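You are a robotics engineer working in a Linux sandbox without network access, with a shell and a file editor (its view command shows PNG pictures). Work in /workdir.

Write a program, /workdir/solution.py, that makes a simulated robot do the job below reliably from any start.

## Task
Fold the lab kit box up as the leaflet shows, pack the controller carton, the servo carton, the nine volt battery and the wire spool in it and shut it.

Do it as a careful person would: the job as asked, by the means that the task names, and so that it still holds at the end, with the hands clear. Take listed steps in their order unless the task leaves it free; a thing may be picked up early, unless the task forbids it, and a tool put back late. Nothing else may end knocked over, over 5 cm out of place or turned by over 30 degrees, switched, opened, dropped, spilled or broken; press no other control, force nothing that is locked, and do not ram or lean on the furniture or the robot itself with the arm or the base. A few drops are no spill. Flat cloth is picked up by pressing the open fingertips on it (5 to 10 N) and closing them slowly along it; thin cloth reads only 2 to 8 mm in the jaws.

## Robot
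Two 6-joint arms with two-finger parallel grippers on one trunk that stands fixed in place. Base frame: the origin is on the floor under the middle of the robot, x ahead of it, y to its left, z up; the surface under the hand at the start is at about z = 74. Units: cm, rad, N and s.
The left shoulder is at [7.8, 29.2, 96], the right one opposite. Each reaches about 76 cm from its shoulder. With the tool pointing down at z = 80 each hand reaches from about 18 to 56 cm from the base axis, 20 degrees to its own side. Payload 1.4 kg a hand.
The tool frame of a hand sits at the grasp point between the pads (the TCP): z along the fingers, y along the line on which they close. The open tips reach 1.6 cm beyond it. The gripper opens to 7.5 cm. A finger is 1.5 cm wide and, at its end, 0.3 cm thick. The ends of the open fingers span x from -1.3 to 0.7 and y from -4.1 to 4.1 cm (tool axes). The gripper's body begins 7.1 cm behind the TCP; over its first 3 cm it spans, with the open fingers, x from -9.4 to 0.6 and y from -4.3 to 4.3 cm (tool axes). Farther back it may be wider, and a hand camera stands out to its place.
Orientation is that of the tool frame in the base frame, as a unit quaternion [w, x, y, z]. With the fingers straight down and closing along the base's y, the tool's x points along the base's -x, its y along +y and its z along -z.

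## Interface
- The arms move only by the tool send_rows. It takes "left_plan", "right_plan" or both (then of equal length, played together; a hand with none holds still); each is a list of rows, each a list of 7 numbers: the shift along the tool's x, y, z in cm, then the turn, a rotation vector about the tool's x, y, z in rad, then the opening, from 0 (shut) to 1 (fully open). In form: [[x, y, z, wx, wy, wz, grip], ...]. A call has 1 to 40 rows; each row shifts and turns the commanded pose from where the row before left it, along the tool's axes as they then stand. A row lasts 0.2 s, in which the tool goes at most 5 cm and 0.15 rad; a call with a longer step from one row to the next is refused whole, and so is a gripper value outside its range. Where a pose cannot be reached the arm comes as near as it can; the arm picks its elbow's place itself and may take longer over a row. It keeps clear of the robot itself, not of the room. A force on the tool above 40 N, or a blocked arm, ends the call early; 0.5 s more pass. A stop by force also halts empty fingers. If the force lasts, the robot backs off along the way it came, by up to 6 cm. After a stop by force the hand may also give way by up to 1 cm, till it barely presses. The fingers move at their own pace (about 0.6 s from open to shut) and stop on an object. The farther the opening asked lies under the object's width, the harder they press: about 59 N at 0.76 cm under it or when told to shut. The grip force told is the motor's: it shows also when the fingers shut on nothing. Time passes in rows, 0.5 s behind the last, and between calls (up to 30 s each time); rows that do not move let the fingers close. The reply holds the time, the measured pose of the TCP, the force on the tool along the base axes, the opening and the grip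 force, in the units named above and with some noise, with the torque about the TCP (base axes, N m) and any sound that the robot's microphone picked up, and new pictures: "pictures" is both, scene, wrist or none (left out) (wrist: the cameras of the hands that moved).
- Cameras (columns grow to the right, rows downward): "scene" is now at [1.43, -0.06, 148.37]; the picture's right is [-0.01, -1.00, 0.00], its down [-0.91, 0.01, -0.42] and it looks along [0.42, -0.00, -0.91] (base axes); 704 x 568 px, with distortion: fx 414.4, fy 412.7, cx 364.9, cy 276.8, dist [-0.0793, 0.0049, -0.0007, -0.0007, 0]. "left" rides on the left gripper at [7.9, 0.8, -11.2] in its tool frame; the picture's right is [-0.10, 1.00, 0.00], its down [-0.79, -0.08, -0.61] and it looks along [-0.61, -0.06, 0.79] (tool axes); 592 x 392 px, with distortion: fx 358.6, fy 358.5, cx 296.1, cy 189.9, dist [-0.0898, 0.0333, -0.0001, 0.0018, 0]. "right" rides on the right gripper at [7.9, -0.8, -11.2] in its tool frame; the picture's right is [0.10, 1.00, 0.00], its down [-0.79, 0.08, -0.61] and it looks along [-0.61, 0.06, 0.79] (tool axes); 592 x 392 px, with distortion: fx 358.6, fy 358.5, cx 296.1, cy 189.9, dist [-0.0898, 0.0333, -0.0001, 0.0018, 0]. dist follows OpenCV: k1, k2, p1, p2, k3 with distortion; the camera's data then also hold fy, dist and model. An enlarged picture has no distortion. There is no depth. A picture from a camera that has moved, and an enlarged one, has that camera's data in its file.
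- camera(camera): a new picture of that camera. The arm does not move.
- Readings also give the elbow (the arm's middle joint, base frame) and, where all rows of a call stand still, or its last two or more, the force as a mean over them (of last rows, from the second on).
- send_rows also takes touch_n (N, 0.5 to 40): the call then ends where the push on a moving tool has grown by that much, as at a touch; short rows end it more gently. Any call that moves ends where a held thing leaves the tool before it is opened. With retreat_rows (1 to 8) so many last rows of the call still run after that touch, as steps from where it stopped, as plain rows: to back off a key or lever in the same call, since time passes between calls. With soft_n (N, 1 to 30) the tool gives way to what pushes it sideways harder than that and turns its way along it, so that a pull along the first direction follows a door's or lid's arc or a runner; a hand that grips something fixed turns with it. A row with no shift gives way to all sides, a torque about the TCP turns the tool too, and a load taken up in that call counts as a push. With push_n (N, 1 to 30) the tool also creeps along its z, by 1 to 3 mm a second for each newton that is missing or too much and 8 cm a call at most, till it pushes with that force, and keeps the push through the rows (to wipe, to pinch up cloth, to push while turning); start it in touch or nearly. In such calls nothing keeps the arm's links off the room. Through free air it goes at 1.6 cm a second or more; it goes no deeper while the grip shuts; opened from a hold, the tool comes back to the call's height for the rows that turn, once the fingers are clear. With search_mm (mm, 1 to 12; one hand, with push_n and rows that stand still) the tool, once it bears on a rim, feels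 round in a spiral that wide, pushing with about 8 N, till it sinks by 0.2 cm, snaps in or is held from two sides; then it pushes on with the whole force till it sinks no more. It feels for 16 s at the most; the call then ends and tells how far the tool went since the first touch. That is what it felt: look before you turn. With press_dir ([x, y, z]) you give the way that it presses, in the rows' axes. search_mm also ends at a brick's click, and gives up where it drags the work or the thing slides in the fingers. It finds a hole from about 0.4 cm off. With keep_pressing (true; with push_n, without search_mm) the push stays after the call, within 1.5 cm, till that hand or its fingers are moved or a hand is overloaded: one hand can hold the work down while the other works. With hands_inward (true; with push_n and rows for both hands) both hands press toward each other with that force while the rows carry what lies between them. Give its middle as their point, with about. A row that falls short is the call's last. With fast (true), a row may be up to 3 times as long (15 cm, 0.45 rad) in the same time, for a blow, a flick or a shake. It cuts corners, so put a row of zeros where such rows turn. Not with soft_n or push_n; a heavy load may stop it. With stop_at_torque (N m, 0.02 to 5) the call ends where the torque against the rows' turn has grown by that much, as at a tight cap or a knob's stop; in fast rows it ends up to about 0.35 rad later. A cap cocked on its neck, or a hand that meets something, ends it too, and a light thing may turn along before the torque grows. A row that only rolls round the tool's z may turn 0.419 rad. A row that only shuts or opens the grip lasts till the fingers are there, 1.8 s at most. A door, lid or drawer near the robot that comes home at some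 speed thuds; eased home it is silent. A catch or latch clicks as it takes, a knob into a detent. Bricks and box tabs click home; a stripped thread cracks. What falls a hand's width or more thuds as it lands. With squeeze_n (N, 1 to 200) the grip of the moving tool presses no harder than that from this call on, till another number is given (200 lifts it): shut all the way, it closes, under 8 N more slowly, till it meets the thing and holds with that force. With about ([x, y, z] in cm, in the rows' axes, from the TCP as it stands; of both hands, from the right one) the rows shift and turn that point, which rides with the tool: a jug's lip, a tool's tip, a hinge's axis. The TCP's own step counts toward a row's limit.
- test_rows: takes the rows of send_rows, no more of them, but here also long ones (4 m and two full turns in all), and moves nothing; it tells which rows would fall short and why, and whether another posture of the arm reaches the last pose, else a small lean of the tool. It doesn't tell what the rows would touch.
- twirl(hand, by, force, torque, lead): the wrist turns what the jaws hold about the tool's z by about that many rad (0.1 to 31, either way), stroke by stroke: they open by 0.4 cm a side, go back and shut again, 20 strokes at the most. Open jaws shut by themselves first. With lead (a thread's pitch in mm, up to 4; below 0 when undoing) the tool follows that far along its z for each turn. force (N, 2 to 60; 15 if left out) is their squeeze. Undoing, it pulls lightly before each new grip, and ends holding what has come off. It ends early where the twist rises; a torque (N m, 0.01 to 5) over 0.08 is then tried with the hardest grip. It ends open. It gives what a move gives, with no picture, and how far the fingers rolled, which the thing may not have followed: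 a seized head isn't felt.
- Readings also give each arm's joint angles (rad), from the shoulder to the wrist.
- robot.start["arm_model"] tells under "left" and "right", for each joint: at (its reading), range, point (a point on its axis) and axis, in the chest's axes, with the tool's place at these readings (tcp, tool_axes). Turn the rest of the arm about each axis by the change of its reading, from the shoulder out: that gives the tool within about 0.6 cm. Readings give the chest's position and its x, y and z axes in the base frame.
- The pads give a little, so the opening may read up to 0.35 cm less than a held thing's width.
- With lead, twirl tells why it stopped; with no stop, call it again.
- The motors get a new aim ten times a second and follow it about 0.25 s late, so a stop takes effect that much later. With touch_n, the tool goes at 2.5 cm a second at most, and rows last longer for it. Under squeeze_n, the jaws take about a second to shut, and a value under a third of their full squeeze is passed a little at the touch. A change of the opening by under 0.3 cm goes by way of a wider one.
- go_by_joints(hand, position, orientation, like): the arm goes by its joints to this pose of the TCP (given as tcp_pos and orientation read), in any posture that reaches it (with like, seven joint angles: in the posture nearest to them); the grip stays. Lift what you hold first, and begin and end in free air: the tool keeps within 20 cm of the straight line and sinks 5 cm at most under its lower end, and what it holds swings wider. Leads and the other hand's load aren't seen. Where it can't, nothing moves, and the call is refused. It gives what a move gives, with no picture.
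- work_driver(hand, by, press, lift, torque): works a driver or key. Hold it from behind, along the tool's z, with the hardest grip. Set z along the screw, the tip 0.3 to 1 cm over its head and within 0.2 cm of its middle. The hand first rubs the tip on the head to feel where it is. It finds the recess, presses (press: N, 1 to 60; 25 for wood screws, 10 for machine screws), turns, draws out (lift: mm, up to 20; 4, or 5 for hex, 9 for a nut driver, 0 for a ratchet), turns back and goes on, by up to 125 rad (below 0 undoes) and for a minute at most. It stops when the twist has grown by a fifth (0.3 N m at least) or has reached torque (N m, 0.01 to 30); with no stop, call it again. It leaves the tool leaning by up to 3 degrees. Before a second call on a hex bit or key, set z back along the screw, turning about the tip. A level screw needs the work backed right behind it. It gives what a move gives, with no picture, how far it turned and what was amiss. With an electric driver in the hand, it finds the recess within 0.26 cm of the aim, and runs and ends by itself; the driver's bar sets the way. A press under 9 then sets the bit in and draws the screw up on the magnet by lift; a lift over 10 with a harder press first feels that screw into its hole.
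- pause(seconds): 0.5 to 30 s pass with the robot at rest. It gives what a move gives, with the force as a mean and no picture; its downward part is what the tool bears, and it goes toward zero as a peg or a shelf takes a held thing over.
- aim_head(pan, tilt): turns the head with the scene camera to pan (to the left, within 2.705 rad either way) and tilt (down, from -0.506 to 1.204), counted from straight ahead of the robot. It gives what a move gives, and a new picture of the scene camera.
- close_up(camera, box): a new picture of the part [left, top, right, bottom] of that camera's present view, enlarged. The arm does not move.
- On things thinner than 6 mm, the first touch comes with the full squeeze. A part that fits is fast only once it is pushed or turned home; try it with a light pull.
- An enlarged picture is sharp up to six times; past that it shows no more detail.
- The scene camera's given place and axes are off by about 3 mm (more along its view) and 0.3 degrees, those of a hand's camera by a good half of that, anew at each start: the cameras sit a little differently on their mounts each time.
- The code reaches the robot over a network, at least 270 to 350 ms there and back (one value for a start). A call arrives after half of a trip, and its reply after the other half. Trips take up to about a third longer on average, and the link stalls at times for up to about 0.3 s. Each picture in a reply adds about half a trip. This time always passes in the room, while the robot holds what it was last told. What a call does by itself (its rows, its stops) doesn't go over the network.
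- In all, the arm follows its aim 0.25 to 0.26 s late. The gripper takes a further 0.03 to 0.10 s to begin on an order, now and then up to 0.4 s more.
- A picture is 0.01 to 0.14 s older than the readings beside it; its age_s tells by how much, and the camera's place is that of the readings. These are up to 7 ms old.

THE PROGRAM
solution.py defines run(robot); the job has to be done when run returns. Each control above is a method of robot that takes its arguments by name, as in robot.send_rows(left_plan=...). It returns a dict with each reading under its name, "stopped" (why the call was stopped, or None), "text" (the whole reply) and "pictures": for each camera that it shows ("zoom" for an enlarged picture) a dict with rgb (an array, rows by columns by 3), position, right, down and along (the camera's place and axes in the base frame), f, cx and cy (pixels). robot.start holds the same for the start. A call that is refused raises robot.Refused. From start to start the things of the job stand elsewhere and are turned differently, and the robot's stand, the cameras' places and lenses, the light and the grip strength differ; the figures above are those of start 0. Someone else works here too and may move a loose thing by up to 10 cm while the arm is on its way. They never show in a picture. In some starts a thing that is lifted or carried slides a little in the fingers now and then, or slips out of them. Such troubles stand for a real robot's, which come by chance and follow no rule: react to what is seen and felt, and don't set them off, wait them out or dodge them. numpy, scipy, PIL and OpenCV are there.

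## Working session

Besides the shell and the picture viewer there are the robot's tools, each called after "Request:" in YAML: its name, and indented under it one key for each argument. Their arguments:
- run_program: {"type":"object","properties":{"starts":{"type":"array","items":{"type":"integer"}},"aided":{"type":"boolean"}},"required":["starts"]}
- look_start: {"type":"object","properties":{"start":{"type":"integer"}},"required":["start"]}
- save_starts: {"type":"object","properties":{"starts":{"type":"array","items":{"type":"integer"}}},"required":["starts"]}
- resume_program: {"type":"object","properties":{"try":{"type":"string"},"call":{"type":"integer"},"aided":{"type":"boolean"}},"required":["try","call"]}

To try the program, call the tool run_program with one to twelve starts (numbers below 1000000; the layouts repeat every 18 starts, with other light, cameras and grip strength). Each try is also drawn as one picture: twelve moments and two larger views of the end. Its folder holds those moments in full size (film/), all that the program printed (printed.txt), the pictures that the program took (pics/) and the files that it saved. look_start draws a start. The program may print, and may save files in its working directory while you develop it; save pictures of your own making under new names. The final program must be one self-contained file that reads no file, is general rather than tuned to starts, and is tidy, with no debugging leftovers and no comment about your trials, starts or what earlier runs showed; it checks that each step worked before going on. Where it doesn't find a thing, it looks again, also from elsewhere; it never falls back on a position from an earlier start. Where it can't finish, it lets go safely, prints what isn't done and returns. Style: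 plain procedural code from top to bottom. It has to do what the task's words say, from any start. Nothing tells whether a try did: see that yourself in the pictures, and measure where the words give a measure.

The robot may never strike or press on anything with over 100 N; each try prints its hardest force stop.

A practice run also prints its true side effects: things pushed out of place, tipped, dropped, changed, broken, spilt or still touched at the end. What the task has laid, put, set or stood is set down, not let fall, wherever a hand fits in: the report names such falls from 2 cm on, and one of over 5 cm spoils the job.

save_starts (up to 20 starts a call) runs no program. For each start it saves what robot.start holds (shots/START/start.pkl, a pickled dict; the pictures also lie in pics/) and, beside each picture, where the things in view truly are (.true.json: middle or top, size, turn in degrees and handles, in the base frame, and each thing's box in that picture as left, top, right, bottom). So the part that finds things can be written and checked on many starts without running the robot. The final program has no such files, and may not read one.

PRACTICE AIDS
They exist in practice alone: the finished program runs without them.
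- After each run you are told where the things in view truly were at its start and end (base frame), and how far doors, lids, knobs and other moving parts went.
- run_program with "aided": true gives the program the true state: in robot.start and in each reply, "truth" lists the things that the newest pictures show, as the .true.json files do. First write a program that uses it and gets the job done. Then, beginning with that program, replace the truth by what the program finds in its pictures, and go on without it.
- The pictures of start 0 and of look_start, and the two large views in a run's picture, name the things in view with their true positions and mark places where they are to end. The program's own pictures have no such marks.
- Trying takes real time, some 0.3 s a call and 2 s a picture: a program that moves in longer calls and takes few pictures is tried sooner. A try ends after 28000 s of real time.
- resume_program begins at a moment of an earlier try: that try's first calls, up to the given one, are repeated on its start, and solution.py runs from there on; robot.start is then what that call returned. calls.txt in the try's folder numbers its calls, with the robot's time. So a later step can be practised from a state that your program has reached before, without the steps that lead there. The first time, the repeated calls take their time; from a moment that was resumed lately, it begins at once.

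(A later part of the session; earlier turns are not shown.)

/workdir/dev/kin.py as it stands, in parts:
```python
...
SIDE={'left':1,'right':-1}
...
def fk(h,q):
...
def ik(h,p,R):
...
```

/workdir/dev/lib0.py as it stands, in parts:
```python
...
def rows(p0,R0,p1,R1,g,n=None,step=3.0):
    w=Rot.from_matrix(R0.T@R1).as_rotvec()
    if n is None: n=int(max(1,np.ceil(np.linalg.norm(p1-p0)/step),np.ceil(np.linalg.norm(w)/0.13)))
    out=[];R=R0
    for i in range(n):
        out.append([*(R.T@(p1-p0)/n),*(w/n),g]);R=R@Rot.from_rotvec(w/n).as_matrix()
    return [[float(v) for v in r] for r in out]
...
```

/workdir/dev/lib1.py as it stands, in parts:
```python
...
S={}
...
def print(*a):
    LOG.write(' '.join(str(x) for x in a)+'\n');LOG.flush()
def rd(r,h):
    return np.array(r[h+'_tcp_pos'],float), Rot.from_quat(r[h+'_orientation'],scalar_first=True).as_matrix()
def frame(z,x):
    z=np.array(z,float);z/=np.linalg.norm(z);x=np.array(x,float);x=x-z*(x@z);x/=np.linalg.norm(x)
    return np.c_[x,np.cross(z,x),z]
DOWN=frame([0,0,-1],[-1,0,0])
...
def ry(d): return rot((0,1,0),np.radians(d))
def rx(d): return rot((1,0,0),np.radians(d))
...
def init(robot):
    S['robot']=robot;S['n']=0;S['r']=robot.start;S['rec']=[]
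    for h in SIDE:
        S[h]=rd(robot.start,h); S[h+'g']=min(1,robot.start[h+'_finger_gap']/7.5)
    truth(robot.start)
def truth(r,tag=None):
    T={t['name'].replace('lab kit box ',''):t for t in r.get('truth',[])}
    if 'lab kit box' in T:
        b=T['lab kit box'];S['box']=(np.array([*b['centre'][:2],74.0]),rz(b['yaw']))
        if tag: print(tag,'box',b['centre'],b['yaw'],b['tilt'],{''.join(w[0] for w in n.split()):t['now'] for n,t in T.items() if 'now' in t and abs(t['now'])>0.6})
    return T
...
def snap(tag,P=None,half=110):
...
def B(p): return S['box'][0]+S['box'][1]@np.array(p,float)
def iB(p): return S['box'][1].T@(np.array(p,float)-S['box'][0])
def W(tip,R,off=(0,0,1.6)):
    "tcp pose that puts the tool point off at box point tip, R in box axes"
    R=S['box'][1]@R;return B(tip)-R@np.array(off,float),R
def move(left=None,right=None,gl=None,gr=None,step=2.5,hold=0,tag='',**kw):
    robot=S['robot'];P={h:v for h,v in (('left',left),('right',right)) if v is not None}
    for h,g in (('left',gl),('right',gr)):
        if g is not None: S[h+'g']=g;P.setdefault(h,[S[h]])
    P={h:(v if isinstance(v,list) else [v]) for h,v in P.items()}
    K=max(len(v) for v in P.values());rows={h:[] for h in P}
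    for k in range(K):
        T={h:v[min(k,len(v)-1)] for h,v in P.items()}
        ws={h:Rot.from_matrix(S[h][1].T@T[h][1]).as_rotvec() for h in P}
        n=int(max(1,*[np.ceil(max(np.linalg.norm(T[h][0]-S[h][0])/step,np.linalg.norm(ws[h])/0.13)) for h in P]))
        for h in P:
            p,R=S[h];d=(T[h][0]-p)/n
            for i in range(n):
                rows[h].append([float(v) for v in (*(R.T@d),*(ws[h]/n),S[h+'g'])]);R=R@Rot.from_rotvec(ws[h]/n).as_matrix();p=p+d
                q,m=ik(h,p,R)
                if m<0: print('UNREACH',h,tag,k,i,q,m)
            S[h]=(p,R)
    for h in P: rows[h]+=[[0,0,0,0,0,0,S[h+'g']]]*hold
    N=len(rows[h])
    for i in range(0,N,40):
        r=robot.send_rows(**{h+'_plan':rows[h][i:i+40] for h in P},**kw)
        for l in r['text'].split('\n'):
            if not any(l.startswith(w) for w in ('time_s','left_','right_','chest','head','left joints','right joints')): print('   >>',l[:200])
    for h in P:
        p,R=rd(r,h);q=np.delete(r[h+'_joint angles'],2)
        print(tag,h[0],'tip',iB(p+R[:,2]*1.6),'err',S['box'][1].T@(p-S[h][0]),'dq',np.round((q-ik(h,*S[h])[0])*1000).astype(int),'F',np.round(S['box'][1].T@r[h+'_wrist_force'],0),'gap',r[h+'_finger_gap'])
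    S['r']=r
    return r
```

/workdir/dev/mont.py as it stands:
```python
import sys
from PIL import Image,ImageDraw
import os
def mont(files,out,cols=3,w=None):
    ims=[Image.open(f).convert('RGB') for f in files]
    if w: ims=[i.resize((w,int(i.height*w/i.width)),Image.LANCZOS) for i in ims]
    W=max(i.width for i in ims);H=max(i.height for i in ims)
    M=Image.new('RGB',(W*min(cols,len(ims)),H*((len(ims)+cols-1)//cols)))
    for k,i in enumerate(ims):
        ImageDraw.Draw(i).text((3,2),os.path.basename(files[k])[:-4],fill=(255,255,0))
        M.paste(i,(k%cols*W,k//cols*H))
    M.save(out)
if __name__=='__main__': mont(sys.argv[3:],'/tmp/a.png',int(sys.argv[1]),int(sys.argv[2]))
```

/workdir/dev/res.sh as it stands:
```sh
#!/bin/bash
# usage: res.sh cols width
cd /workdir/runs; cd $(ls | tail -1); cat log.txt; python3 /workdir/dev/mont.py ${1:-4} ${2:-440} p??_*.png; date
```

Request:
run_program:
  starts: [17]
  aided: true

```text
start 17: the program ran to its end; ended at 53 s after 38 calls; force stops 1, the hardest at 40 N; side effects: kit box is still touched; picture: runs/007_start17/film.png
truly, at the start (base frame, cm): lab kit box middle [42.3, 5.2, 74.1], turned -85.0 degrees; controller carton middle [34.1, 37.4, 75.0], turned 147.0 degrees; lab kit box inside top [42.5, 5.3, 74.3], turned -85.0 degrees; servo carton middle [45.9, 29.2, 75.0], turned 92.0 degrees; nine volt battery middle [34.3, -15.4, 74.8], turned 24.0 degrees; wire spool middle [43.7, -24.8, 75.0], turned -83.0 degrees; lab kit box right front ear middle [33.2, -7.9, 74.1], turned to -0.0 degrees (shut 90.0, open 0.0); lab kit box right side middle [43.4, -7.0, 74.1], turned to 0.0 degrees (shut 90.0, open 0.0); lab kit box front wall middle [32.0, 4.3, 74.1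], turned to -0.0 degrees (shut 90.0, open 0.0); lab kit box wall top middle [29.0, 4.0, 74.1], turned to -0.0 degrees (shut 90.0, open 0.0); lab kit box inner wall middle [26.1, 3.8, 74.1], turned to -0.0 degrees (shut 90.0, open 0.0); lab kit box right back ear middle [53.6, -6.1, 74.1], turned to 0.0 degrees (shut 90.0, open 0.0); lab kit box left front ear middle [31.0, 16.6, 74.1], turned to -0.0 degrees (shut 90.0, open 0.0); lab kit box back wall middle [52.6, 6.2, 74.1], turned to -0.0 degrees (shut 90.0, open 0.0); lab kit box left side middle [41.2, 17.5, 74.1], turned to 0.0 degrees (shut 90.0, open 0.0); lab kit box right lid wing middle [63.7, -4.1, 74.1], turned to 0.0 degrees (shut 90.0, open 0.0)
truly, at the end (base frame, cm): lab kit box middle [42.5, 5.2, 74.1], turned -85.0 degrees; controller carton middle [34.1, 37.4, 75.0], turned 147.0 degrees; lab kit box inside top [42.6, 5.3, 74.3], turned -85.0 degrees; servo carton middle [45.9, 29.2, 75.0], turned 92.0 degrees; nine volt battery middle [34.3, -15.4, 74.8], turned 24.0 degrees; wire spool middle [43.7, -24.8, 75.0], turned -83.0 degrees; lab kit box left side middle [41.3, 17.5, 74.2], turned to 0.2 degrees (shut 90.0, open 0.0); lab kit box right side middle [43.6, -7.0, 74.2], turned to 1.0 degrees (shut 90.0, open 0.0); lab kit box back wall middle [52.7, 6.2, 74.1], turned to 0.0 degrees (shut 90.0, open 0.0); lab kit box front wall middle [32.2, 4.3, 74.2], turned to 0.0 degrees (shut 90.0, open 0.0); lab kit box left back ear middle [51.5, 18.4, 74.2], turned to 0.1 degrees (shut 90.0, open 0.0); lab kit box left front ear middle [31.1, 16.6, 74.2], turned to 0.0 degrees (shut 90.0, open 0.0); lab kit box right front ear middle [33.4, -7.9, 74.2], turned to 0.0 degrees (shut 90.0, open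 0.0); lab kit box right back ear middle [53.8, -6.1, 74.2], turned to 0.1 degrees (shut 90.0, open 0.0); lab kit box wall top middle [29.2, 4.0, 74.2], turned to 0.0 degrees (shut 90.0, open 0.0); lab kit box inner wall middle [26.3, 3.8, 74.2], turned to 0.0 degrees (shut 90.0, open 0.0)
truly, parts that move: lab kit box right front ear turns from 90 (shut) to 0 (open) degrees: -0 at the start, -0 to -0 on the way, 0 at the end; lab kit box right side turns from 90 (shut) to 0 (open) degrees: 0 at the start, 0 to 2.1 on the way, 1 at the end; lab kit box front wall turns from 90 (shut) to 0 (open) degrees: -0 at the start, -0 to 0.1 on the way, 0 at the end; lab kit box wall top turns from 90 (shut) to 0 (open) degrees: -0 at the start, -0 to -0 on the way, 0 at the end; lab kit box inner wall turns from 90 (shut) to 0 (open) degrees: -0 at the start, -0 to -0 on the way, 0 at the end; lab kit box right back ear turns from 90 (shut) to 0 (open) degrees: 0 at the start, 0 to 0.2 on the way, 0.1 at the end; lab kit box left front ear turns from 90 (shut) to 0 (open) degrees: -0 at the start, -0 to -0 on the way, 0 at the end; lab kit box back wall turns from 90 (shut) to 0 (open) degrees: -0 at the start, -0 to 0.1 on the way, 0 at the end
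```

```bash
/workdir/dev/res.sh 5 380
```

```text
 l tip [-4.37 -0.11 10.1 ] err [-0.35 -0.11  0.11] dq [-2 -8  4 10 12 -7] F [-2. -4. -0.] gap 0.0
 r tip [17.81 -0.06 10.19] err [-0.2  -0.06  0.19] dq [ 8 -6  1  1  9 11] F [-0.  2.  0.] gap 7.5
hold l tip [-3.76  0.73  0.23] err [0.17 0.73 3.7 ] dq [-18 -79 -17  79 -42  -4] F [-7. -4. 16.] gap 0.0
 r tip [13.51 -0.17  4.59] err [ 0.19 -0.16  0.25] dq [ -5  -1  -6  18 -10 -13] F [ 1. -3.  2.] gap 7.5
down r tip [12.8   0.46  1.39] err [-0.02  0.45  0.85] dq [ -5 -12 -17  18  -6  -5] F [1. 0. 4.] gap 7.5
in r tip [11.43  0.16  1.23] err [1.54 0.15 0.41] dq [-20 -20  10  24  35 -18] F [ 5. -6.  3.] gap 7.5
  w t=12 box [42.4, 4.9, 74.1] -85.0 0 {}
in r tip [11.28  0.15  1.1 ] err [2.62 0.14 0.1 ] dq [-30 -19  12  39  69 -28] F [ 8. -7.  4.] gap 7.5
  w t=14 box [42.4, 4.9, 74.1] -85.0 0 {}
up r tip [11.27  0.17  1.38] err [ 2.62  0.16 -1.12] dq [-28   8  14  14  71 -28] F [ 5.  3. -3.] gap 7.5
  w t=17 box [42.4, 4.9, 74.1] -85.0 0 {'rs': 2.1}
up r tip [ 8.86 -0.44  2.7 ] err [ 0.29 -0.42 -1.12] dq [ 3 21  6 -3 15 -7] F [ 0. -1. -2.] gap 7.5
  w t=19 box [42.4, 4.9, 74.1] -85.0 0 {'rs': 1.0}
 r tip [13.07  0.15  4.76] err [-0.28  0.15 -0.57] dq [  9  19 -13  -4  11  12] F [-2.  5. -1.] gap 7.5
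  rel t=21 box [42.4, 4.9, 74.1] -85.0 0 {'rs': 1.0}
 r tip [13.81 -0.07  5.32] err [-0.21 -0.07 -0.17] dq [ 8  3  1 -3 11 12] F [-2.  3. -1.] gap 7.5
down r tip [13.64  0.47  2.56] err [0.12 0.44 0.86] dq [ -2 -23  -2   5   8   2] F [ 1. -1.  5.] gap 7.49
in r tip [12.05  0.57  2.52] err [1.52 0.53 0.54] dq [-31 -23   5  18  23  -8] F [ 6. -1.  4.] gap 7.5
  w t=28 box [42.4, 4.8, 74.1] -85.0 0 {'rs': 0.8}
in r tip [11.89  0.63  2.42] err [2.61 0.59 0.27] dq [-46 -23   4  45  53 -17] F [10. -1.  6.] gap 7.5
  w t=30 box [42.4, 4.8, 74.1] -85.0 0 {'rs': 0.7}
up r tip [11.89  0.63  2.46] err [ 2.59  0.59 -1.18] dq [-41   8   3  13  65 -17] F [ 6.  1. -1.] gap 7.5
  w t=32 box [42.4, 4.8, 74.1] -85.0 0 {'rs': 0.7}
up r tip [ 9.59 -0.55  3.98] err [ 0.34 -0.52 -1.  ] dq [  1  15   8   4  20 -10] F [ 1. -0. -1.] gap 7.5
  w t=35 box [42.5, 4.8, 74.1] -85.0 0 {}
 r tip [13.93 -0.2   5.83] err [-0.1  -0.18 -0.66] dq [ 6 13 -1 -2 13  7] F [-2.  2. -2.] gap 7.5
  rel t=37 box [42.5, 4.8, 74.1] -85.0 0 {}
 r tip [14.66  0.03  6.49] err [-0.12  0.04  0.32] dq [ 5 -9 -7 14 14 -1] F [-1. -1.  0.] gap 7.5
down r tip [14.54  0.32  3.3 ] err [0.26 0.31 0.92] dq [ -2 -23  -9  30  11 -14] F [2. 3. 4.] gap 7.49
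   >> stops so far: 1, the hardest at 40 N
   >> stopped in row 8 (right hand): the force on the tool passed its limit at 40 N (the readings are from after the stop); the commanded pose is now the measured one
in r tip [13.02  0.91  3.32] err [1.74 0.87 0.65] dq [-39 -15 -19  47  16 -27] F [-1. -0.  0.] gap 7.49
  w t=43 box [42.5, 4.8, 74.1] -85.0 0 {}
   >> stops so far: 1, the hardest at 40 N
in r tip [12.73  1.03  3.29] err [2.75 0.98 0.43] dq [-61  -8 -25  75  19 -37] F [4. 1. 1.] gap 7.5
  w t=46 box [42.5, 5.0, 74.1] -85.0 0 {}
   >> stops so far: 1, the hardest at 40 N
up r tip [12.1   0.96  3.93] err [ 2.11  0.92 -0.42] dq [-44  10 -27  45  31 -37] F [ 1.  3. -2.] gap 7.5
  w t=48 box [42.5, 5.2, 74.1] -85.0 0 {'rs': 1.0}
   >> stops so far: 1, the hardest at 40 N
up r tip [12.02  1.01  5.42] err [ 2.02  0.96 -0.23] dq [-42   6 -23  42  31 -37] F [ 1.  3. -2.] gap 7.5
  w t=50 box [42.5, 5.2, 74.1] -85.0 0 {'rs': 1.0}
   >> stops so far: 1, the hardest at 40 N
 r tip [16.28  0.26  6.87] err [ 1.49  0.24 -0.29] dq [-30   6 -15  35  28 -13] F [-1. -0. -2.] gap 7.5
  rel t=53 box [42.5, 5.2, 74.1] -85.0 0 {'rs': 1.0}
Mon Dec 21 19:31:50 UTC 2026
```

View /tmp/a.png

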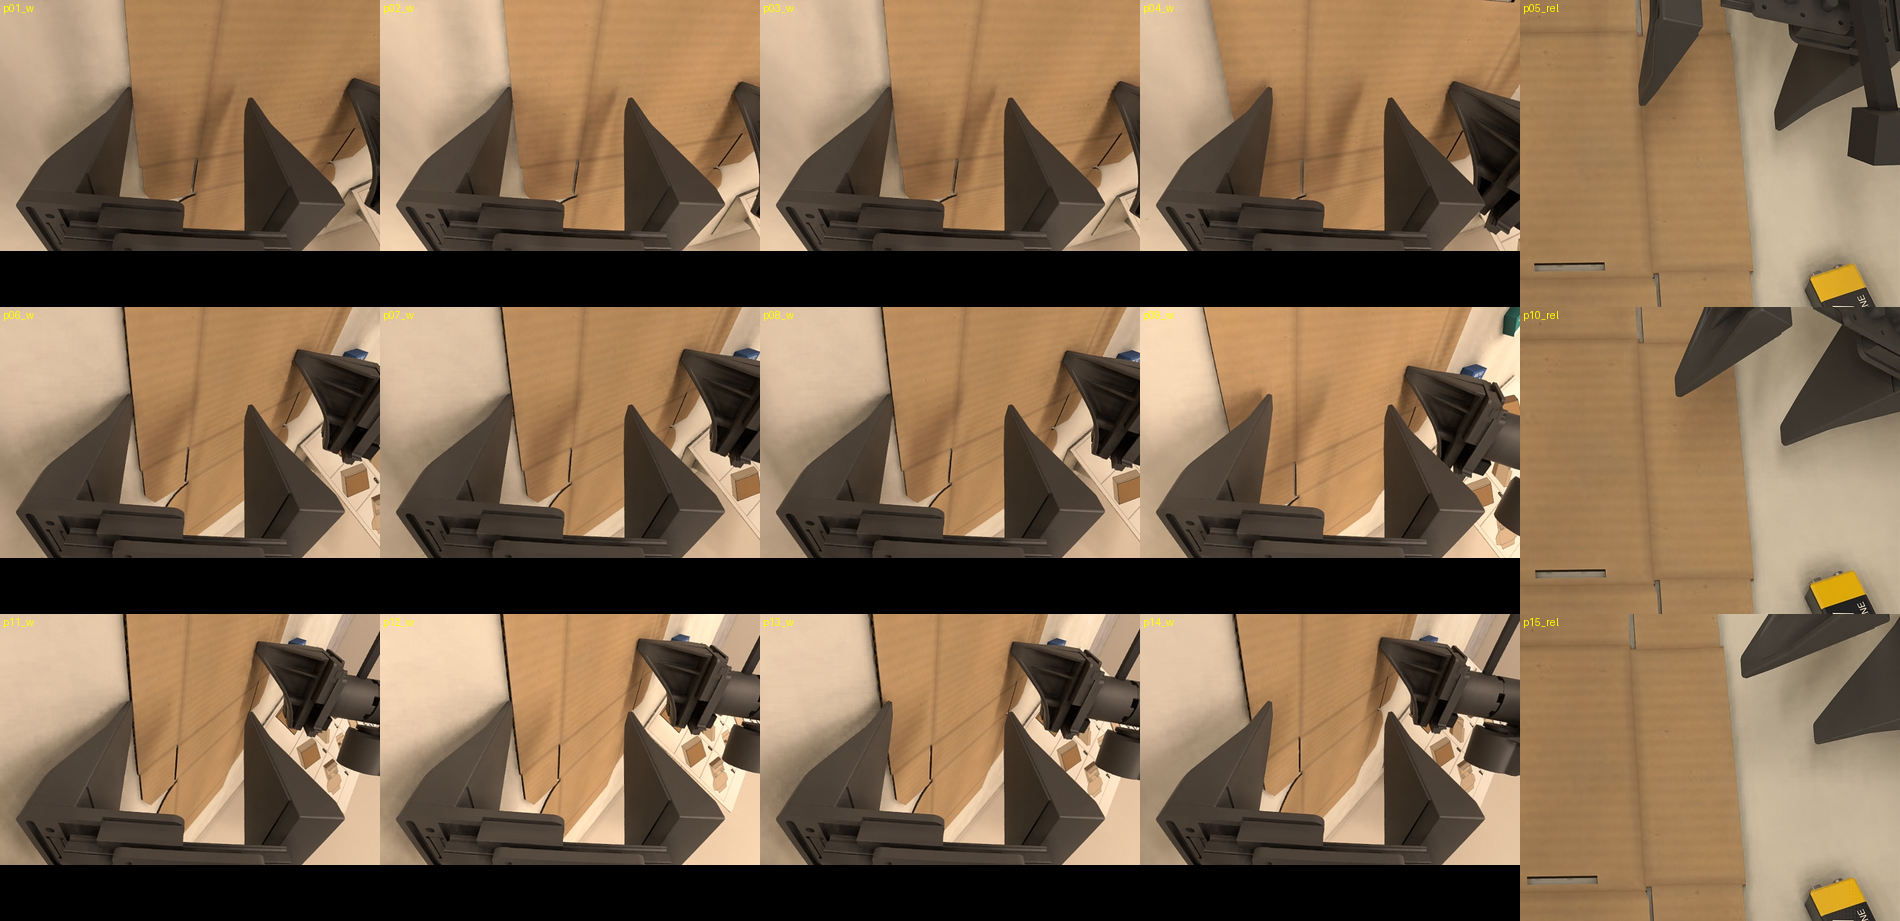

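```bash
cd /workdir/dev; python3 - <<'E'
s=open('lib1.py').read()
s=s.replace("    S['r']=r\n    return r","""    S['r']=r;keep=S['box'];truth(r,'      T');S['tbox']=S['box'];S['box']=keep
    if 'now the measured one' in r['text']:
        for h in P: S[h]=rd(r,h)
    return r""").replace("'left joints','right joints')","'left joints','right joints','stops so')")
s=s.replace("        print(tag,h[0],'tip'","        if tag: print(tag,h[0],'tip'").replace("truth(r,'      T')","truth(r,'      T' if tag else None)")
open('lib1.py','w').write(s)
E
cat > e2.py <<'E'
def run(robot):
    init(robot)
    D=frame([0,0,-1],[0,-1,0])   # camera toward the box's front; tool y = -u
    L=ry(-25)@D
    move(left=W((-6,0,10),L),right=W((18,0,10),ry(25)@D),gl=0)
    move(left=W((-6,0,-4),L),tag='hold')
    off=(0,-3.8,1.6)
    snap('s',(14,0,0),70)
    for t,push,step in ((0,2.6,1.5),(10,2.6,1.5),(20,2.6,1.5),(10,1.8,1.5),(10,3.5,1.5),(10,2.6,4)):
        print('=====',t,push,step)
        R=ry(t)@D
        move(right=[W((17,0,3),R,off),W((16,0,-1),R,off)])
        move(right=W((15-push,0,-.5),R,off),step=.6,tag='in')
        move(right=W((15-push,0,2.2),R,off),step=step,tag='up')
        move(right=W((18,0,3),R,off),tag='rel')
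    snap('rel',(14,0,0),50)
E
cat kin.py lib1.py e2.py > ../solution.py
```

```text
(no output)
```

Request:
run_program:
  starts: [17]
  aided: true

```text
start 17: the program ran to its end; ended at 48 s after 28 calls; force stops 0; side effects: kit box is still touched; picture: runs/008_start17/film.png
truly, at the start (base frame, cm): lab kit box middle [42.3, 5.2, 74.1], turned -85.0 degrees; controller carton middle [34.1, 37.4, 75.0], turned 147.0 degrees; lab kit box inside top [42.5, 5.3, 74.3], turned -85.0 degrees; servo carton middle [45.9, 29.2, 75.0], turned 92.0 degrees; nine volt battery middle [34.3, -15.4, 74.8], turned 24.0 degrees; wire spool middle [43.7, -24.8, 75.0], turned -83.0 degrees; lab kit box right front ear middle [33.2, -7.9, 74.1], turned to -0.0 degrees (shut 90.0, open 0.0); lab kit box right side middle [43.4, -7.0, 74.1], turned to 0.0 degrees (shut 90.0, open 0.0); lab kit box front wall middle [32.0, 4.3, 74.1], turned to -0.0 degrees (shut 90.0, open 0.0); lab kit box wall top middle [29.0, 4.0, 74.1], turned to -0.0 degrees (shut 90.0, open 0.0); lab kit box inner wall middle [26.1, 3.8, 74.1], turned to -0.0 degrees (shut 90.0, open 0.0); lab kit box right back ear middle [53.6, -6.1, 74.1], turned to 0.0 degrees (shut 90.0, open 0.0); lab kit box left front ear middle [31.0, 16.6, 74.1], turned to -0.0 degrees (shut 90.0, open 0.0); lab kit box back wall middle [52.6, 6.2, 74.1], turned to -0.0 degrees (shut 90.0, open 0.0); lab kit box left side middle [41.2, 17.5, 74.1], turned to 0.0 degrees (shut 90.0, open 0.0); lab kit box right lid wing middle [63.7, -4.1, 74.1], turned to 0.0 degrees (shut 90.0, open 0.0)
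truly, at the end (base frame, cm): lab kit box middle [42.4, 4.8, 74.1], turned -85.0 degrees; controller carton middle [34.1, 37.4, 75.0], turned 147.0 degrees; lab kit box inside top [42.6, 4.8, 74.3], turned -85.0 degrees; servo carton middle [45.9, 29.2, 75.0], turned 92.0 degrees; nine volt battery middle [34.3, -15.4, 74.8], turned 24.0 degrees; wire spool middle [43.7, -24.8, 75.0], turned -83.0 degrees; lab kit box right side middle [43.5, -7.5, 74.2], turned to 0.7 degrees (shut 90.0, open 0.0); lab kit box left side middle [41.4, 17.0, 74.2], turned to 0.1 degrees (shut 90.0, open 0.0); lab kit box left back ear middle [51.6, 17.9, 74.2], turned to 0.1 degrees (shut 90.0, open 0.0); lab kit box right front ear middle [33.3, -8.4, 74.2], turned to -0.0 degrees (shut 90.0, open 0.0); lab kit box right back ear middle [53.7, -6.6, 74.2], turned to 0.1 degrees (shut 90.0, open 0.0); lab kit box back wall middle [52.7, 5.7, 74.1], turned to 0.1 degrees (shut 90.0, open 0.0); lab kit box left front ear middle [31.1, 16.1, 74.2], turned to 0.0 degrees (shut 90.0, open 0.0); lab kit box front wall middle [32.1, 3.9, 74.2], turned to 0.0 degrees (shut 90.0, open 0.0); lab kit box wall top middle [29.2, 3.6, 74.2], turned to -0.0 degrees (shut 90.0, open 0.0); lab kit box inner wall middle [26.2, 3.4, 74.2], turned to -0.0 degrees (shut 90.0, open 0.0)
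truly, parts that move: lab kit box right front ear turns from 90 (shut) to 0 (open) degrees: -0 at the start, -0 to -0 on the way, -0 at the end; lab kit box right side turns from 90 (shut) to 0 (open) degrees: 0 at the start, 0 to 7.2 on the way, 0.7 at the end; lab kit box front wall turns from 90 (shut) to 0 (open) degrees: -0 at the start, -0 to -0 on the way, 0 at the end; lab kit box wall top turns from 90 (shut) to 0 (open) degrees: -0 at the start, -0 to -0 on the way, -0 at the end; lab kit box inner wall turns from 90 (shut) to 0 (open) degrees: -0 at the start, -0 to -0 on the way, -0 at the end; lab kit box right back ear turns from 90 (shut) to 0 (open) degrees: 0 at the start, 0 to 0.1 on the way, 0.1 at the end; lab kit box left front ear turns from 90 (shut) to 0 (open) degrees: -0 at the start, -0 to -0 on the way, 0 at the end; lab kit box back wall turns from 90 (shut) to 0 (open) degrees: -0 at the start, -0 to 0.1 on the way, 0.1 at the end
```

```bash
/workdir/dev/res.sh 5 380
```

```text
hold l tip [-5.98  0.57  0.17] err [-0.05  0.57  4.14] dq [-23 -92 -14 100 -49  -7] F [-7. -4. 18.] gap 0.0
      T box [42.4, 5.1, 74.1] -85.0 0 {}
  s t=7 box [42.4, 5.1, 74.1] -85.0 0 {}
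===== 0 2.6 1.5
in r tip [10.04  0.17  0.52] err [1.39 0.17 1.02] dq [-18 -31  19  21  26 -22] F [ 5. -4.  4.] gap 7.49
      T box [42.4, 5.0, 74.1] -85.0 0 {}
up r tip [ 9.24 -0.44  1.11] err [ 0.61 -0.41 -1.09] dq [ -4  11  25 -15  10 -11] F [ 2. -3. -2.] gap 7.5
      T box [42.4, 5.0, 74.1] -85.0 0 {}
rel r tip [14.23 -0.18  2.29] err [ 0.01 -0.16 -0.71] dq [  3  26 -16  11   9   9] F [-3.  6. -2.] gap 7.5
      T box [42.4, 5.0, 74.1] -85.0 0 {}
===== 10 2.6 1.5
in r tip [11.11  0.45  0.49] err [2.36 0.44 0.34] dq [-29 -14   3  33  58 -29] F [ 6. -5.  2.] gap 7.5
      T box [42.4, 5.0, 74.1] -85.0 0 {}
up r tip [10.22 -0.24  1.46] err [ 1.49 -0.21 -1.39] dq [-15  23  10   3  38 -18] F [-1.  3. -4.] gap 7.5
      T box [42.4, 5.0, 74.1] -85.0 0 {'rs': 1.0}
rel r tip [14.21 -0.21  2.93] err [-0.08 -0.19 -0.73] dq [  6  25 -14   8  10   8] F [-0.  2. -1.] gap 7.5
      T box [42.4, 4.9, 74.1] -85.0 0 {'rs': 1.0}
===== 20 2.6 1.5
in r tip [11.3   0.4   1.15] err [2.37 0.38 0.38] dq [-30 -23  11  33  60 -25] F [ 7. -6.  3.] gap 7.5
      T box [42.4, 4.9, 74.1] -85.0 0 {}
up r tip [11.29  0.24  1.62] err [ 2.35  0.23 -1.84] dq [-28  24  16  -9  65 -25] F [ 4.  1. -3.] gap 7.5
      T box [42.4, 4.9, 74.1] -85.0 0 {'rs': 2.1}
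rel r tip [14.38  0.17  3.7 ] err [-0.06  0.17 -0.59] dq [  3  19 -11  -4  10   6] F [-3.  5. -2.] gap 7.5
      T box [42.4, 4.9, 74.1] -85.0 0 {'rs': 1.2}
===== 10 1.8 1.5
in r tip [11.31 -0.14  0.52] err [ 1.78 -0.13  0.37] dq [-18 -18  13  33  43 -21] F [ 5. -6.  2.] gap 7.5
      T box [42.4, 4.9, 74.1] -85.0 0 {'rs': 1.1}
up r tip [11.34 -0.25  1.11] err [ 1.8  -0.23 -1.74] dq [-18  28  19  -7  41 -21] F [ 3.  0. -4.] gap 7.5
      T box [42.4, 4.9, 74.1] -85.0 0 {'rs': 4.0}
rel r tip [14.35 -0.32  3.22] err [ 0.07 -0.3  -0.44] dq [ 4  9  3  3 10  8] F [-2.  7. -1.] gap 7.5
      T box [42.4, 4.9, 74.1] -85.0 0 {'rs': 1.1}
===== 10 3.5 1.5
in r tip [11.22 -0.14  0.36] err [ 3.32 -0.12  0.21] dq [-34 -20  22  50  78 -33] F [ 9. -6.  2.] gap 7.5
      T box [42.4, 4.8, 74.1] -85.0 0 {'rs': 1.0}
up r tip [11.18 -0.12  1.03] err [ 3.27 -0.1  -1.81] dq [-34  24  23  15  80 -35] F [ 7. -1. -3.] gap 7.5
      T box [42.4, 4.8, 74.1] -85.0 0 {'rs': 7.2}
rel r tip [14.32 -0.17  3.03] err [ 0.04 -0.15 -0.63] dq [ 4 18 -7  3 12  8] F [-2.  4. -1.] gap 7.5
      T box [42.4, 4.8, 74.1] -85.0 0 {}
===== 10 2.6 4
in r tip [11.3   0.08  0.45] err [2.54 0.08 0.3 ] dq [-27 -19  15  37  63 -27] F [ 6. -5.  4.] gap 7.5
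      T box [42.4, 4.8, 74.1] -85.0 0 {}
up r tip [10.54 -0.43  1.21] err [ 1.79 -0.4  -1.64] dq [-16  26  17   4  44 -18] F [ 2. -1. -2.] gap 7.5
      T box [42.4, 4.8, 74.1] -85.0 0 {'rs': 0.7}
rel r tip [14.22 -0.09  3.01] err [-0.07 -0.07 -0.65] dq [  6  23 -16   8  12   8] F [-2.  6. -1.] gap 7.5
      T box [42.4, 4.8, 74.1] -85.0 0 {'rs': 0.7}
  rel t=47 box [42.4, 4.8, 74.1] -85.0 0 {'rs': 0.7}
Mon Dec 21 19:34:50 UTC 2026
```

```bash
cd /workdir/dev; cat > e3.py <<'E'
def run(robot):
    init(robot)
    rng=np.random.default_rng(0)
    rec=[]
    def pq(h,q):
        P,R,_=fk(h,q);return P[-1],R
    for base in ([36,14,82],[50,14,82]):
        q0={h:ik(h,np.array([base[0],base[1]*s+4*s,base[2]+4]),rx(-25*s)@ry(-20)@DOWN)[0] for h,s in SIDE.items()}
        q=dict(q0)
        move(**{h:pq(h,q[h]) for h in SIDE})
        for k in range(14):
            d={h:q0[h]+rng.choice([-1,1],6)*rng.uniform(0,0.05,6)-q[h] for h in SIDE}
            if k%4>=2: d={h:np.sign(last[h])*rng.uniform(0.003,0.025,6) for h in SIDE}
            last=d
            n=[2,6,1,4][k%4]
            r=move(**{h:[pq(h,q[h]+d[h]*(i+1)/n) for i in range(n)] for h in SIDE})
            for h in SIDE:
                q[h]=q[h]+d[h]
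                rec.append((h,n,d[h],q[h],np.delete(r[h+'_joint angles'],2),r[h+'_wrist_force'],r[h+'_ft_torque']))
    pickle.dump(rec,open('rec.pkl','wb'))
E
cat kin.py lib1.py e3.py > ../solution.py
```

```text
(no output)
```

Request:
run_program:
  starts: [17,1]
  aided: true

```text
start 17: the program ran to its end; ended at 51 s after 30 calls; force stops 0; side effects: none; picture: runs/009_start17/film.png
truly, at the start (base frame, cm): lab kit box middle [42.3, 5.2, 74.1], turned -85.0 degrees; controller carton middle [34.1, 37.4, 75.0], turned 147.0 degrees; lab kit box inside top [42.5, 5.3, 74.3], turned -85.0 degrees; servo carton middle [45.9, 29.2, 75.0], turned 92.0 degrees; nine volt battery middle [34.3, -15.4, 74.8], turned 24.0 degrees; wire spool middle [43.7, -24.8, 75.0], turned -83.0 degrees; lab kit box right front ear middle [33.2, -7.9, 74.1], turned to -0.0 degrees (shut 90.0, open 0.0); lab kit box right side middle [43.4, -7.0, 74.1], turned to 0.0 degrees (shut 90.0, open 0.0); lab kit box front wall middle [32.0, 4.3, 74.1], turned to -0.0 degrees (shut 90.0, open 0.0); lab kit box wall top middle [29.0, 4.0, 74.1], turned to -0.0 degrees (shut 90.0, open 0.0); lab kit box inner wall middle [26.1, 3.8, 74.1], turned to -0.0 degrees (shut 90.0, open 0.0); lab kit box right back ear middle [53.6, -6.1, 74.1], turned to 0.0 degrees (shut 90.0, open 0.0); lab kit box left front ear middle [31.0, 16.6, 74.1], turned to -0.0 degrees (shut 90.0, open 0.0); lab kit box back wall middle [52.6, 6.2, 74.1], turned to -0.0 degrees (shut 90.0, open 0.0); lab kit box left side middle [41.2, 17.5, 74.1], turned to 0.0 degrees (shut 90.0, open 0.0); lab kit box right lid wing middle [63.7, -4.1, 74.1], turned to 0.0 degrees (shut 90.0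, open 0.0)
truly, at the end (base frame, cm): lab kit box middle [42.3, 5.2, 74.1], turned -85.0 degrees; controller carton middle [34.1, 37.4, 75.0], turned 147.0 degrees; lab kit box inside top [42.5, 5.3, 74.3], turned -85.0 degrees; servo carton middle [45.9, 29.2, 75.0], turned 92.0 degrees; nine volt battery middle [34.3, -15.4, 74.8], turned 24.0 degrees; wire spool middle [43.7, -24.8, 75.0], turned -83.0 degrees; lab kit box left back ear middle [51.4, 18.4, 74.1], turned to 0.0 degrees (shut 90.0, open 0.0); lab kit box left side middle [41.2, 17.5, 74.1], turned to 0.0 degrees (shut 90.0, open 0.0); lab kit box back wall middle [52.6, 6.2, 74.1], turned to -0.0 degrees (shut 90.0, open 0.0); lab kit box left lid wing middle [61.6, 18.3, 74.1], turned to 0.0 degrees (shut 90.0, open 0.0); lab kit box right side middle [43.4, -7.0, 74.1], turned to 0.0 degrees (shut 90.0, open 0.0); lab kit box right back ear middle [53.6, -6.1, 74.1], turned to 0.0 degrees (shut 90.0, open 0.0); lab kit box lid middle [62.3, 7.1, 74.1], turned to 0.0 degrees (shut 90.0, open 0.0); lab kit box left front ear middle [31.0, 16.6, 74.1], turned to -0.0 degrees (shut 90.0, open 0.0); lab kit box right front ear middle [33.2, -7.9, 74.1], turned to -0.0 degrees (shut 90.0, open 0.0); lab kit box right lid wing middle [63.7, -4.1, 74.1], turned to 0.0 degrees (shut 90.0, open 0.0)
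truly, parts that move: lab kit box right front ear turns from 90 (shut) to 0 (open) degrees: -0 at the start, -0 to -0 on the way, -0 at the end; lab kit box right side turns from 90 (shut) to 0 (open) degrees: 0 at the start, 0 to 0 on the way, 0 at the end; lab kit box front wall turns from 90 (shut) to 0 (open) degrees: -0 at the start, -0 to -0 on the way, -0 at the end; lab kit box wall top turns from 90 (shut) to 0 (open) degrees: -0 at the start, -0 to -0 on the way, -0 at the end; lab kit box inner wall turns from 90 (shut) to 0 (open) degrees: -0 at the start, -0 to -0 on the way, -0 at the end; lab kit box right back ear turns from 90 (shut) to 0 (open) degrees: 0 at the start, 0 to 0 on the way, 0 at the end; lab kit box left front ear turns from 90 (shut) to 0 (open) degrees: -0 at the start, -0 to -0 on the way, -0 at the end; lab kit box back wall turns from 90 (shut) to 0 (open) degrees: -0 at the start, -0 to -0 on the way, -0 at the end

start 1: the program ran to its end; ended at 49 s after 30 calls; force stops 0; side effects: none; picture: runs/009_start1/film.png
truly, at the start (base frame, cm): lab kit box middle [44.2, -3.1, 74.1], turned -90.0 degrees; controller carton middle [46.8, 19.0, 75.0], turned 73.0 degrees; lab kit box inside top [44.4, -3.1, 74.3], turned -90.0 degrees; servo carton middle [28.6, 23.3, 75.0], turned 162.0 degrees; nine volt battery middle [36.8, -27.4, 74.8], turned -122.0 degrees; wire spool middle [53.8, -24.2, 75.0], turned 45.0 degrees; lab kit box right front ear middle [34.0, -15.4, 74.1], turned to -0.0 degrees (shut 90.0, open 0.0); lab kit box right side middle [44.2, -15.5, 74.1], turned to 0.0 degrees (shut 90.0, open 0.0); lab kit box left front ear middle [33.9, 9.2, 74.1], turned to -0.0 degrees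 (shut 90.0, open 0.0); lab kit box front wall middle [33.9, -3.1, 74.1], turned to -0.0 degrees (shut 90.0, open 0.0); lab kit box right back ear middle [54.5, -15.4, 74.1], turned to 0.0 degrees (shut 90.0, open 0.0); lab kit box left side middle [44.2, 9.2, 74.1], turned to 0.0 degrees (shut 90.0, open 0.0); lab kit box wall top middle [30.9, -3.1, 74.1], turned to -0.0 degrees (shut 90.0, open 0.0); lab kit box inner wall middle [28.0, -3.2, 74.1], turned to -0.0 degrees (shut 90.0, open 0.0); lab kit box back wall middle [54.5, -3.1, 74.1], turned to -0.0 degrees (shut 90.0, open 0.0); lab kit box left back ear middle [54.5, 9.2, 74.1], turned to 0.0 degrees (shut 90.0, open 0.0)
truly, at the end (base frame, cm): lab kit box middle [44.2, -3.1, 74.1], turned -90.0 degrees; controller carton middle [46.8, 19.0, 75.0], turned 73.0 degrees; lab kit box inside top [44.4, -3.1, 74.3], turned -90.0 degrees; servo carton middle [28.6, 23.3, 75.0], turned 162.0 degrees; nine volt battery middle [36.8, -27.4, 74.8], turned -122.0 degrees; wire spool middle [53.8, -24.2, 75.0], turned 45.0 degrees; lab kit box right back ear middle [54.5, -15.4, 74.1], turned to 0.0 degrees (shut 90.0, open 0.0); lab kit box right side middle [44.2, -15.5, 74.1], turned to 0.0 degrees (shut 90.0, open 0.0); lab kit box left side middle [44.2, 9.2, 74.1], turned to 0.0 degrees (shut 90.0, open 0.0); lab kit box left back ear middle [54.5, 9.2, 74.1], turned to 0.0 degrees (shut 90.0, open 0.0); lab kit box right lid wing middle [64.7, -14.3, 74.1], turned to 0.0 degrees (shut 90.0, open 0.0); lab kit box right front ear middle [34.0, -15.4, 74.1], turned to -0.0 degrees (shut 90.0, open 0.0); lab kit box back wall middle [54.5, -3.1, 74.1], turned to -0.0 degrees (shut 90.0, open 0.0); lab kit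 box left front ear middle [33.9, 9.2, 74.1], turned to -0.0 degrees (shut 90.0, open 0.0); lab kit box left lid wing middle [64.7, 8.1, 74.1], turned to 0.0 degrees (shut 90.0, open 0.0); lab kit box lid middle [64.3, -3.1, 74.1], turned to 0.0 degrees (shut 90.0, open 0.0)
truly, parts that move: lab kit box right front ear turns from 90 (shut) to 0 (open) degrees: -0 at the start, -0 to -0 on the way, -0 at the end; lab kit box right side turns from 90 (shut) to 0 (open) degrees: 0 at the start, 0 to 0 on the way, 0 at the end; lab kit box left front ear turns from 90 (shut) to 0 (open) degrees: -0 at the start, -0 to -0 on the way, -0 at the end; lab kit box front wall turns from 90 (shut) to 0 (open) degrees: -0 at the start, -0 to -0 on the way, -0 at the end; lab kit box right back ear turns from 90 (shut) to 0 (open) degrees: 0 at the start, 0 to 0 on the way, 0 at the end; lab kit box left side turns from 90 (shut) to 0 (open) degrees: 0 at the start, 0 to 0 on the way, 0 at the end; lab kit box wall top turns from 90 (shut) to 0 (open) degrees: -0 at the start, -0 to -0 on the way, -0 at the end; lab kit box inner wall turns from 90 (shut) to 0 (open) degrees: -0 at the start, -0 to -0 on the way, -0 at the end
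```

```bash
cd /workdir/runs; ls; for d in $(ls | tail -2); do cat $d/log.txt | head; python3 - $d <<'E'
import pickle,numpy as np,sys
rec=pickle.load(open(sys.argv[1]+'/rec.pkl','rb'))
for hh in ('left','right'):
  for i,(h,n,d,q,m,F,T) in enumerate(rec):
    if h==hh and sys.argv[1].endswith('17') and h=='right': print(h[0],n,' '.join('%4d:%-4d'%(a*1000,b*1000) for a,b in zip(d,m-q)))
  D=np.array([r[2] for r in rec if r[0]==hh]);E=np.array([r[4]-r[3] for r in rec if r[0]==hh])*1000
  for sl in (slice(0,14),slice(14,28)):
    print(hh,' | '.join('+%3.0f(%2.0f) -%3.0f(%2.0f)'%(E[sl][D[sl][:,j]>.018,j].mean(),E[sl][D[sl][:,j]>.018,j].std(),E[sl][D[sl][:,j]<-.018,j].mean(),E[sl][D[sl][:,j]<-.018,j].std()) for j in range(6)))
E
done 2>/dev/null
```

```text
002_start17
003_start17
004_start17
005_start17
006_start17
007_start17
008_start17
009_start1
009_start17
left + -3( 2) -  4( 1) | +-14( 2) - 10( 1) | + -4( 4) - 11( 1) | + -7( 6) - 11( 5) | + -6( 2) -  9( 2) | + -4( 3) -  7( 3)
left + -4( 1) -  4( 1) | +-14( 3) - 12( 1) | + -2( 4) - 17( 2) | +-12( 3) -  7( 2) | + -6( 2) -  8( 4) | + -5( 2) -  6( 2)
right + -4( 2) -  6( 2) | +-10( 2) - 12( 0) | + -7( 3) - 11( 4) | + -7( 5) -  7( 0) | + -7( 2) -  8( 2) | + -7( 3) -  5( 1)
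right + -4( 2) -  5( 2) | +-13( 1) - 14( 1) | + -7( 4) - 13( 4) | +-11( 5) -  7( 3) | + -8( 4) -  5( 1) | + -5( 3) -  4( 2)
left + -7( 2) -  6( 1) | + -8( 1) - 11( 5) | + -5( 2) - 11( 5) | +-10( 2) -  9( 5) | +-10( 3) -  9( 2) | +-10( 1) -  7( 2)
left + -2( 0) -  5( 2) | +-12( 4) - 12( 3) | + -5( 4) - 13( 1) | +-11( 1) -  5( 2) | + -8( 3) - 11( 2) | + -6( 1) -  5( 2)
r 2   42:-4      1:2     -36:9       8:-3     43:-8    -27:5   
r 6   -8:0      17:-10    29:-1     27:-13   -16:6      42:-6  
r 1  -11:5       7:-8      4:-4     15:-11    -9:7      17:-5  
r 4  -23:4      24:-7      3:-6     22:-9    -24:7      24:-8  
r 2   -1:4     -14:5      29:-10   -75:10    -28:8     -56:9   
r 6  -42:7     -25:12    -24:6     -12:9       6:3     -28:6   
r 1  -23:7      -5:10    -22:7      -4:10     11:-5    -12:9   
r 4  -11:7     -23:13    -15:9     -15:14      7:-5    -14:5   
r 2  108:-4    -12:10    -16:14     38:-10    35:0      17:-1  
r 6  -32:6      33:-7     91:-4     28:-12   -49:8      29:-4  
r 1  -24:7      20:-10    13:-8     12:-9    -22:5       4:-4  
r 4  -23:5      13:-11    22:-3     18:-9     -9:7      19:-1  
r 2    6:3      -8:-5    -81:12    -26:10     28:-3     24:-4  
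r 6   54:-4    -72:5     -26:13    -11:3     -16:5     -45:8   
r 2   39:-4    -27:9      11:4     -27:6       0:-2     35:0   
r 6  -46:3      12:-1    -46:12     72:-6     16:-8    -23:6   
r 1  -21:7      21:-19   -11:13     13:-9     21:-1    -17:12  
r 4  -24:6      21:-17   -20:20     22:-16    16:-1    -10:7   
r 2   18:-4      2:-18    30:1    -106:4     -78:10     31:-5  
r 6   70:-4    -71:16     70:-8      7:-5     -5:7     -42:5   
r 1   10:-4    -15:15     14:-11    10:-3    -17:10    -17:6   
r 4   16:-5    -14:8      21:0      17:-15    -8:7     -23:9   
r 2  -98:4      96:-12  -119:10     29:-7     12:0      56:-5  
r 6   21:-3     12:-15    21:0       6:-8     63:-6     -7:2   
r 1   23:-2     12:-13    11:-4     16:-13    17:-3    -17:12  
r 4    5:-4     17:-15     3:1       7:-13    12:-3    -11:12  
r 2   22:-4    -74:12    -20:12    -86:5     -98:5      86:-4  
r 6  -77:7      30:-13    78:-4    -12:3      85:-2    -46:11  
right + -5( 0) -  7( 1) | + -8( 1) - 10( 3) | + -5( 4) - 10( 3) | +-11( 2) - 10( 0) | + -4( 3) -  8( 1) | + -5( 3) -  8( 2)
right + -4( 1) -  6( 2) | +-16( 3) - 13( 3) | + -2( 4) - 14( 4) | +-10( 4) -  5( 1) | + -4( 2) -  8( 3) | + -4( 2) -  8( 2)
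```

```bash
cd /workdir/dev; python3 - <<'E'
s=open('lib1.py').read()
i=s.index('def W(')
s=s[:i]+'''
KP=np.array([80,80,80,10,10,10.]);BAND=np.array([5,12,8.5,9,7,6])*1e-3;BIAS=np.array([0,0,-3.5,0,0,0])*1e-3
def W(tip,R,off=(0,0,1.6),F=(0,0,0)):
    "waypoint: tool point off at box point tip, R and force F (on the world) in box axes"
    R=S['box'][1]@R;return B(tip),R,np.array(off,float),S['box'][1]@np.array(F,float)
def jac(h,q,pt):
    P,R,A=fk(h,q);return np.cross(A,pt-P[[0,1,2,3,4,4]]).T/100
def move(left=None,right=None,gl=None,gr=None,step=2.5,turn=0.11,hold=0,tag='',**kw):
    robot=S['robot'];P={h:v for h,v in (('left',left),('right',right)) if v is not None}
    for h in SIDE:
        if h+'w' not in S: S[h+'w']=(S[h][0],S[h][1],np.zeros(3),np.zeros(3));S[h+'s']=np.zeros(6)
    for h,g in (('left',gl),('right',gr)):
        if g is not None: S[h+'g']=g;P.setdefault(h,[S[h+'w']])
    P={h:(v if isinstance(v,list) else [v]) for h,v in P.items()}
    K=max(len(v) for v in P.values());rows={h:[] for h in P}
    for k in range(K):
        T={h:v[min(k,len(v)-1)] for h,v in P.items()}
        A={}
        for h in P:
            p,R,o,F=S[h+'w'];A[h]=(p+R@(T[h][2]-o),R,Rot.from_matrix(R.T@T[h][1]).as_rotvec(),F)
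        n=int(max(1,*[np.ceil(max(np.linalg.norm(T[h][0]-A[h][0])/step,np.linalg.norm(A[h][2])/turn,np.linalg.norm(T[h][3]-A[h][3])/4)-1e-6) for h in P]))
        for h in P:
            p0,R0,w,F0=A[h];o=T[h][2];ql=ik(h,p0-R0@o,R0)[0]
            for i in range(1,n+1):
                f=i/n;p=p0+f*(T[h][0]-p0);R=R0@Rot.from_rotvec(w*f).as_matrix();F=F0+f*(T[h][3]-F0)
                q,m=ik(h,p-R@o,R)
                S[h+'s']=np.clip(S[h+'s']+(q-ql)/0.002,-1,1);ql=q
                qc=q+BAND*S[h+'s']+BIAS+jac(h,q,p).T@F/KP
                Pc,Rc,_=fk(h,qc)
                if min(m,ik(h,Pc[-1],Rc)[1])<0: print('UNREACH',h,tag,k,i,q,m)
                cp,cR=S[h];wv=Rot.from_matrix(cR.T@Rc).as_rotvec();d=cR.T@(Pc[-1]-cp)
                sc=min(1,0.148/max(1e-9,np.linalg.norm(wv)),4.9/max(1e-9,np.linalg.norm(d)));wv*=sc;d*=sc
                rows[h].append([float(v) for v in (*d,*wv,S[h+'g'])]);S[h]=(cp+cR@d,cR@Rot.from_rotvec(wv).as_matrix())
            S[h+'w']=T[h]
    for h in P: rows[h]+=[[0,0,0,0,0,0,S[h+'g']]]*hold
    N=len(rows[h])
    for i in range(0,N,40):
        r=robot.send_rows(**{h+'_plan':rows[h][i:i+40] for h in P},**kw)
        for l in r['text'].split('\\n'):
            if not any(l.startswith(w) for w in ('time_s','left_','right_','chest','head','left joints','right joints','stops so')): print('   >>',l[:200])
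    for h in P:
        p,R=rd(r,h);q=np.delete(r[h+'_joint angles'],2);wp,wR,o,F=S[h+'w']
        if tag: print(tag,h[0],'at',iB(p+R@o),'err',S['box'][1].T@(p+R@o-wp),'F',np.round(S['box'][1].T@r[h+'_wrist_force']).astype(int),'gap',r[h+'_finger_gap'])
    S['r']=r;keep=S['box'];truth(r,'      T' if tag else None);S['tbox']=S['box'];S['box']=keep
    if 'now the measured one' in r['text']:
        for h in P: S[h]=rd(r,h)
    return r
def here(h,off,F=(0,0,0)):
    p,R=rd(S['r'],h);return iB(p+R@np.array(off))
'''
open('lib1.py','w').write(s)
E
cat > e2.py <<'E'
def run(robot):
    init(robot)
    D=frame([0,0,-1],[0,-1,0])   # camera toward the box's front; tool y = -u
    L=ry(-25)@D
    move(left=W((-6,0,10),L),right=W((18,0,10),ry(25)@D),gl=0)
    move(left=W((-6,0,.3),L),tag='hold')
    move(left=W((-6,0,.3),L,F=(0,0,-16)),tag='hold')
    off=(0,-3.8,1.6)
    snap('s',(14,0,0),70)
    R=ry(12)@D
    move(right=W((16,0,2),R,off),tag='over')
    move(right=W((16,0,-.2),R,off,(0,0,-2)),step=.8,tag='down')
    move(right=W((14.5,0,-.2),R,off,(-4,0,-1)),step=.4,tag='in')
    e=here('right',off);L=e[0]-9.65
    def arc(a,t,Fr=7,Ft=2.5):
        c,s=np.cos(np.radians(a)),np.sin(np.radians(a))
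        return W((9.65+L*c,0,e[2]+L*s),ry(t)@D,off,(-Fr*c-Ft*s,0,-Fr*s+Ft*c))
    move(right=arc(0,12,7,0),tag='press')
    move(right=[arc(a,12) for a in (2,4,6,8,10)],tag='10')
    move(right=[arc(a,12+(a-10)*2) for a in (12,14,16,18,20)],tag='20')
    snap('w','right')
    move(right=[arc(a,32+(a-20)*1.5) for a in (22,24,26,28,30)],tag='30')
    snap('w','right')
    move(right=[arc(a,47) for a in (33,36,39,42,45)],tag='45')
    snap('w','right')
    snap('s',(14,0,0),70)
    R=ry(47)@D
    move(right=W((17,0,2),R,off),tag='rel')
    move(right=W((17,0,2),R,off),hold=20,tag='rel')
    snap('s',(14,0,0),70)
E
cat kin.py lib1.py e2.py > ../solution.py
```

```text
(no output)
```

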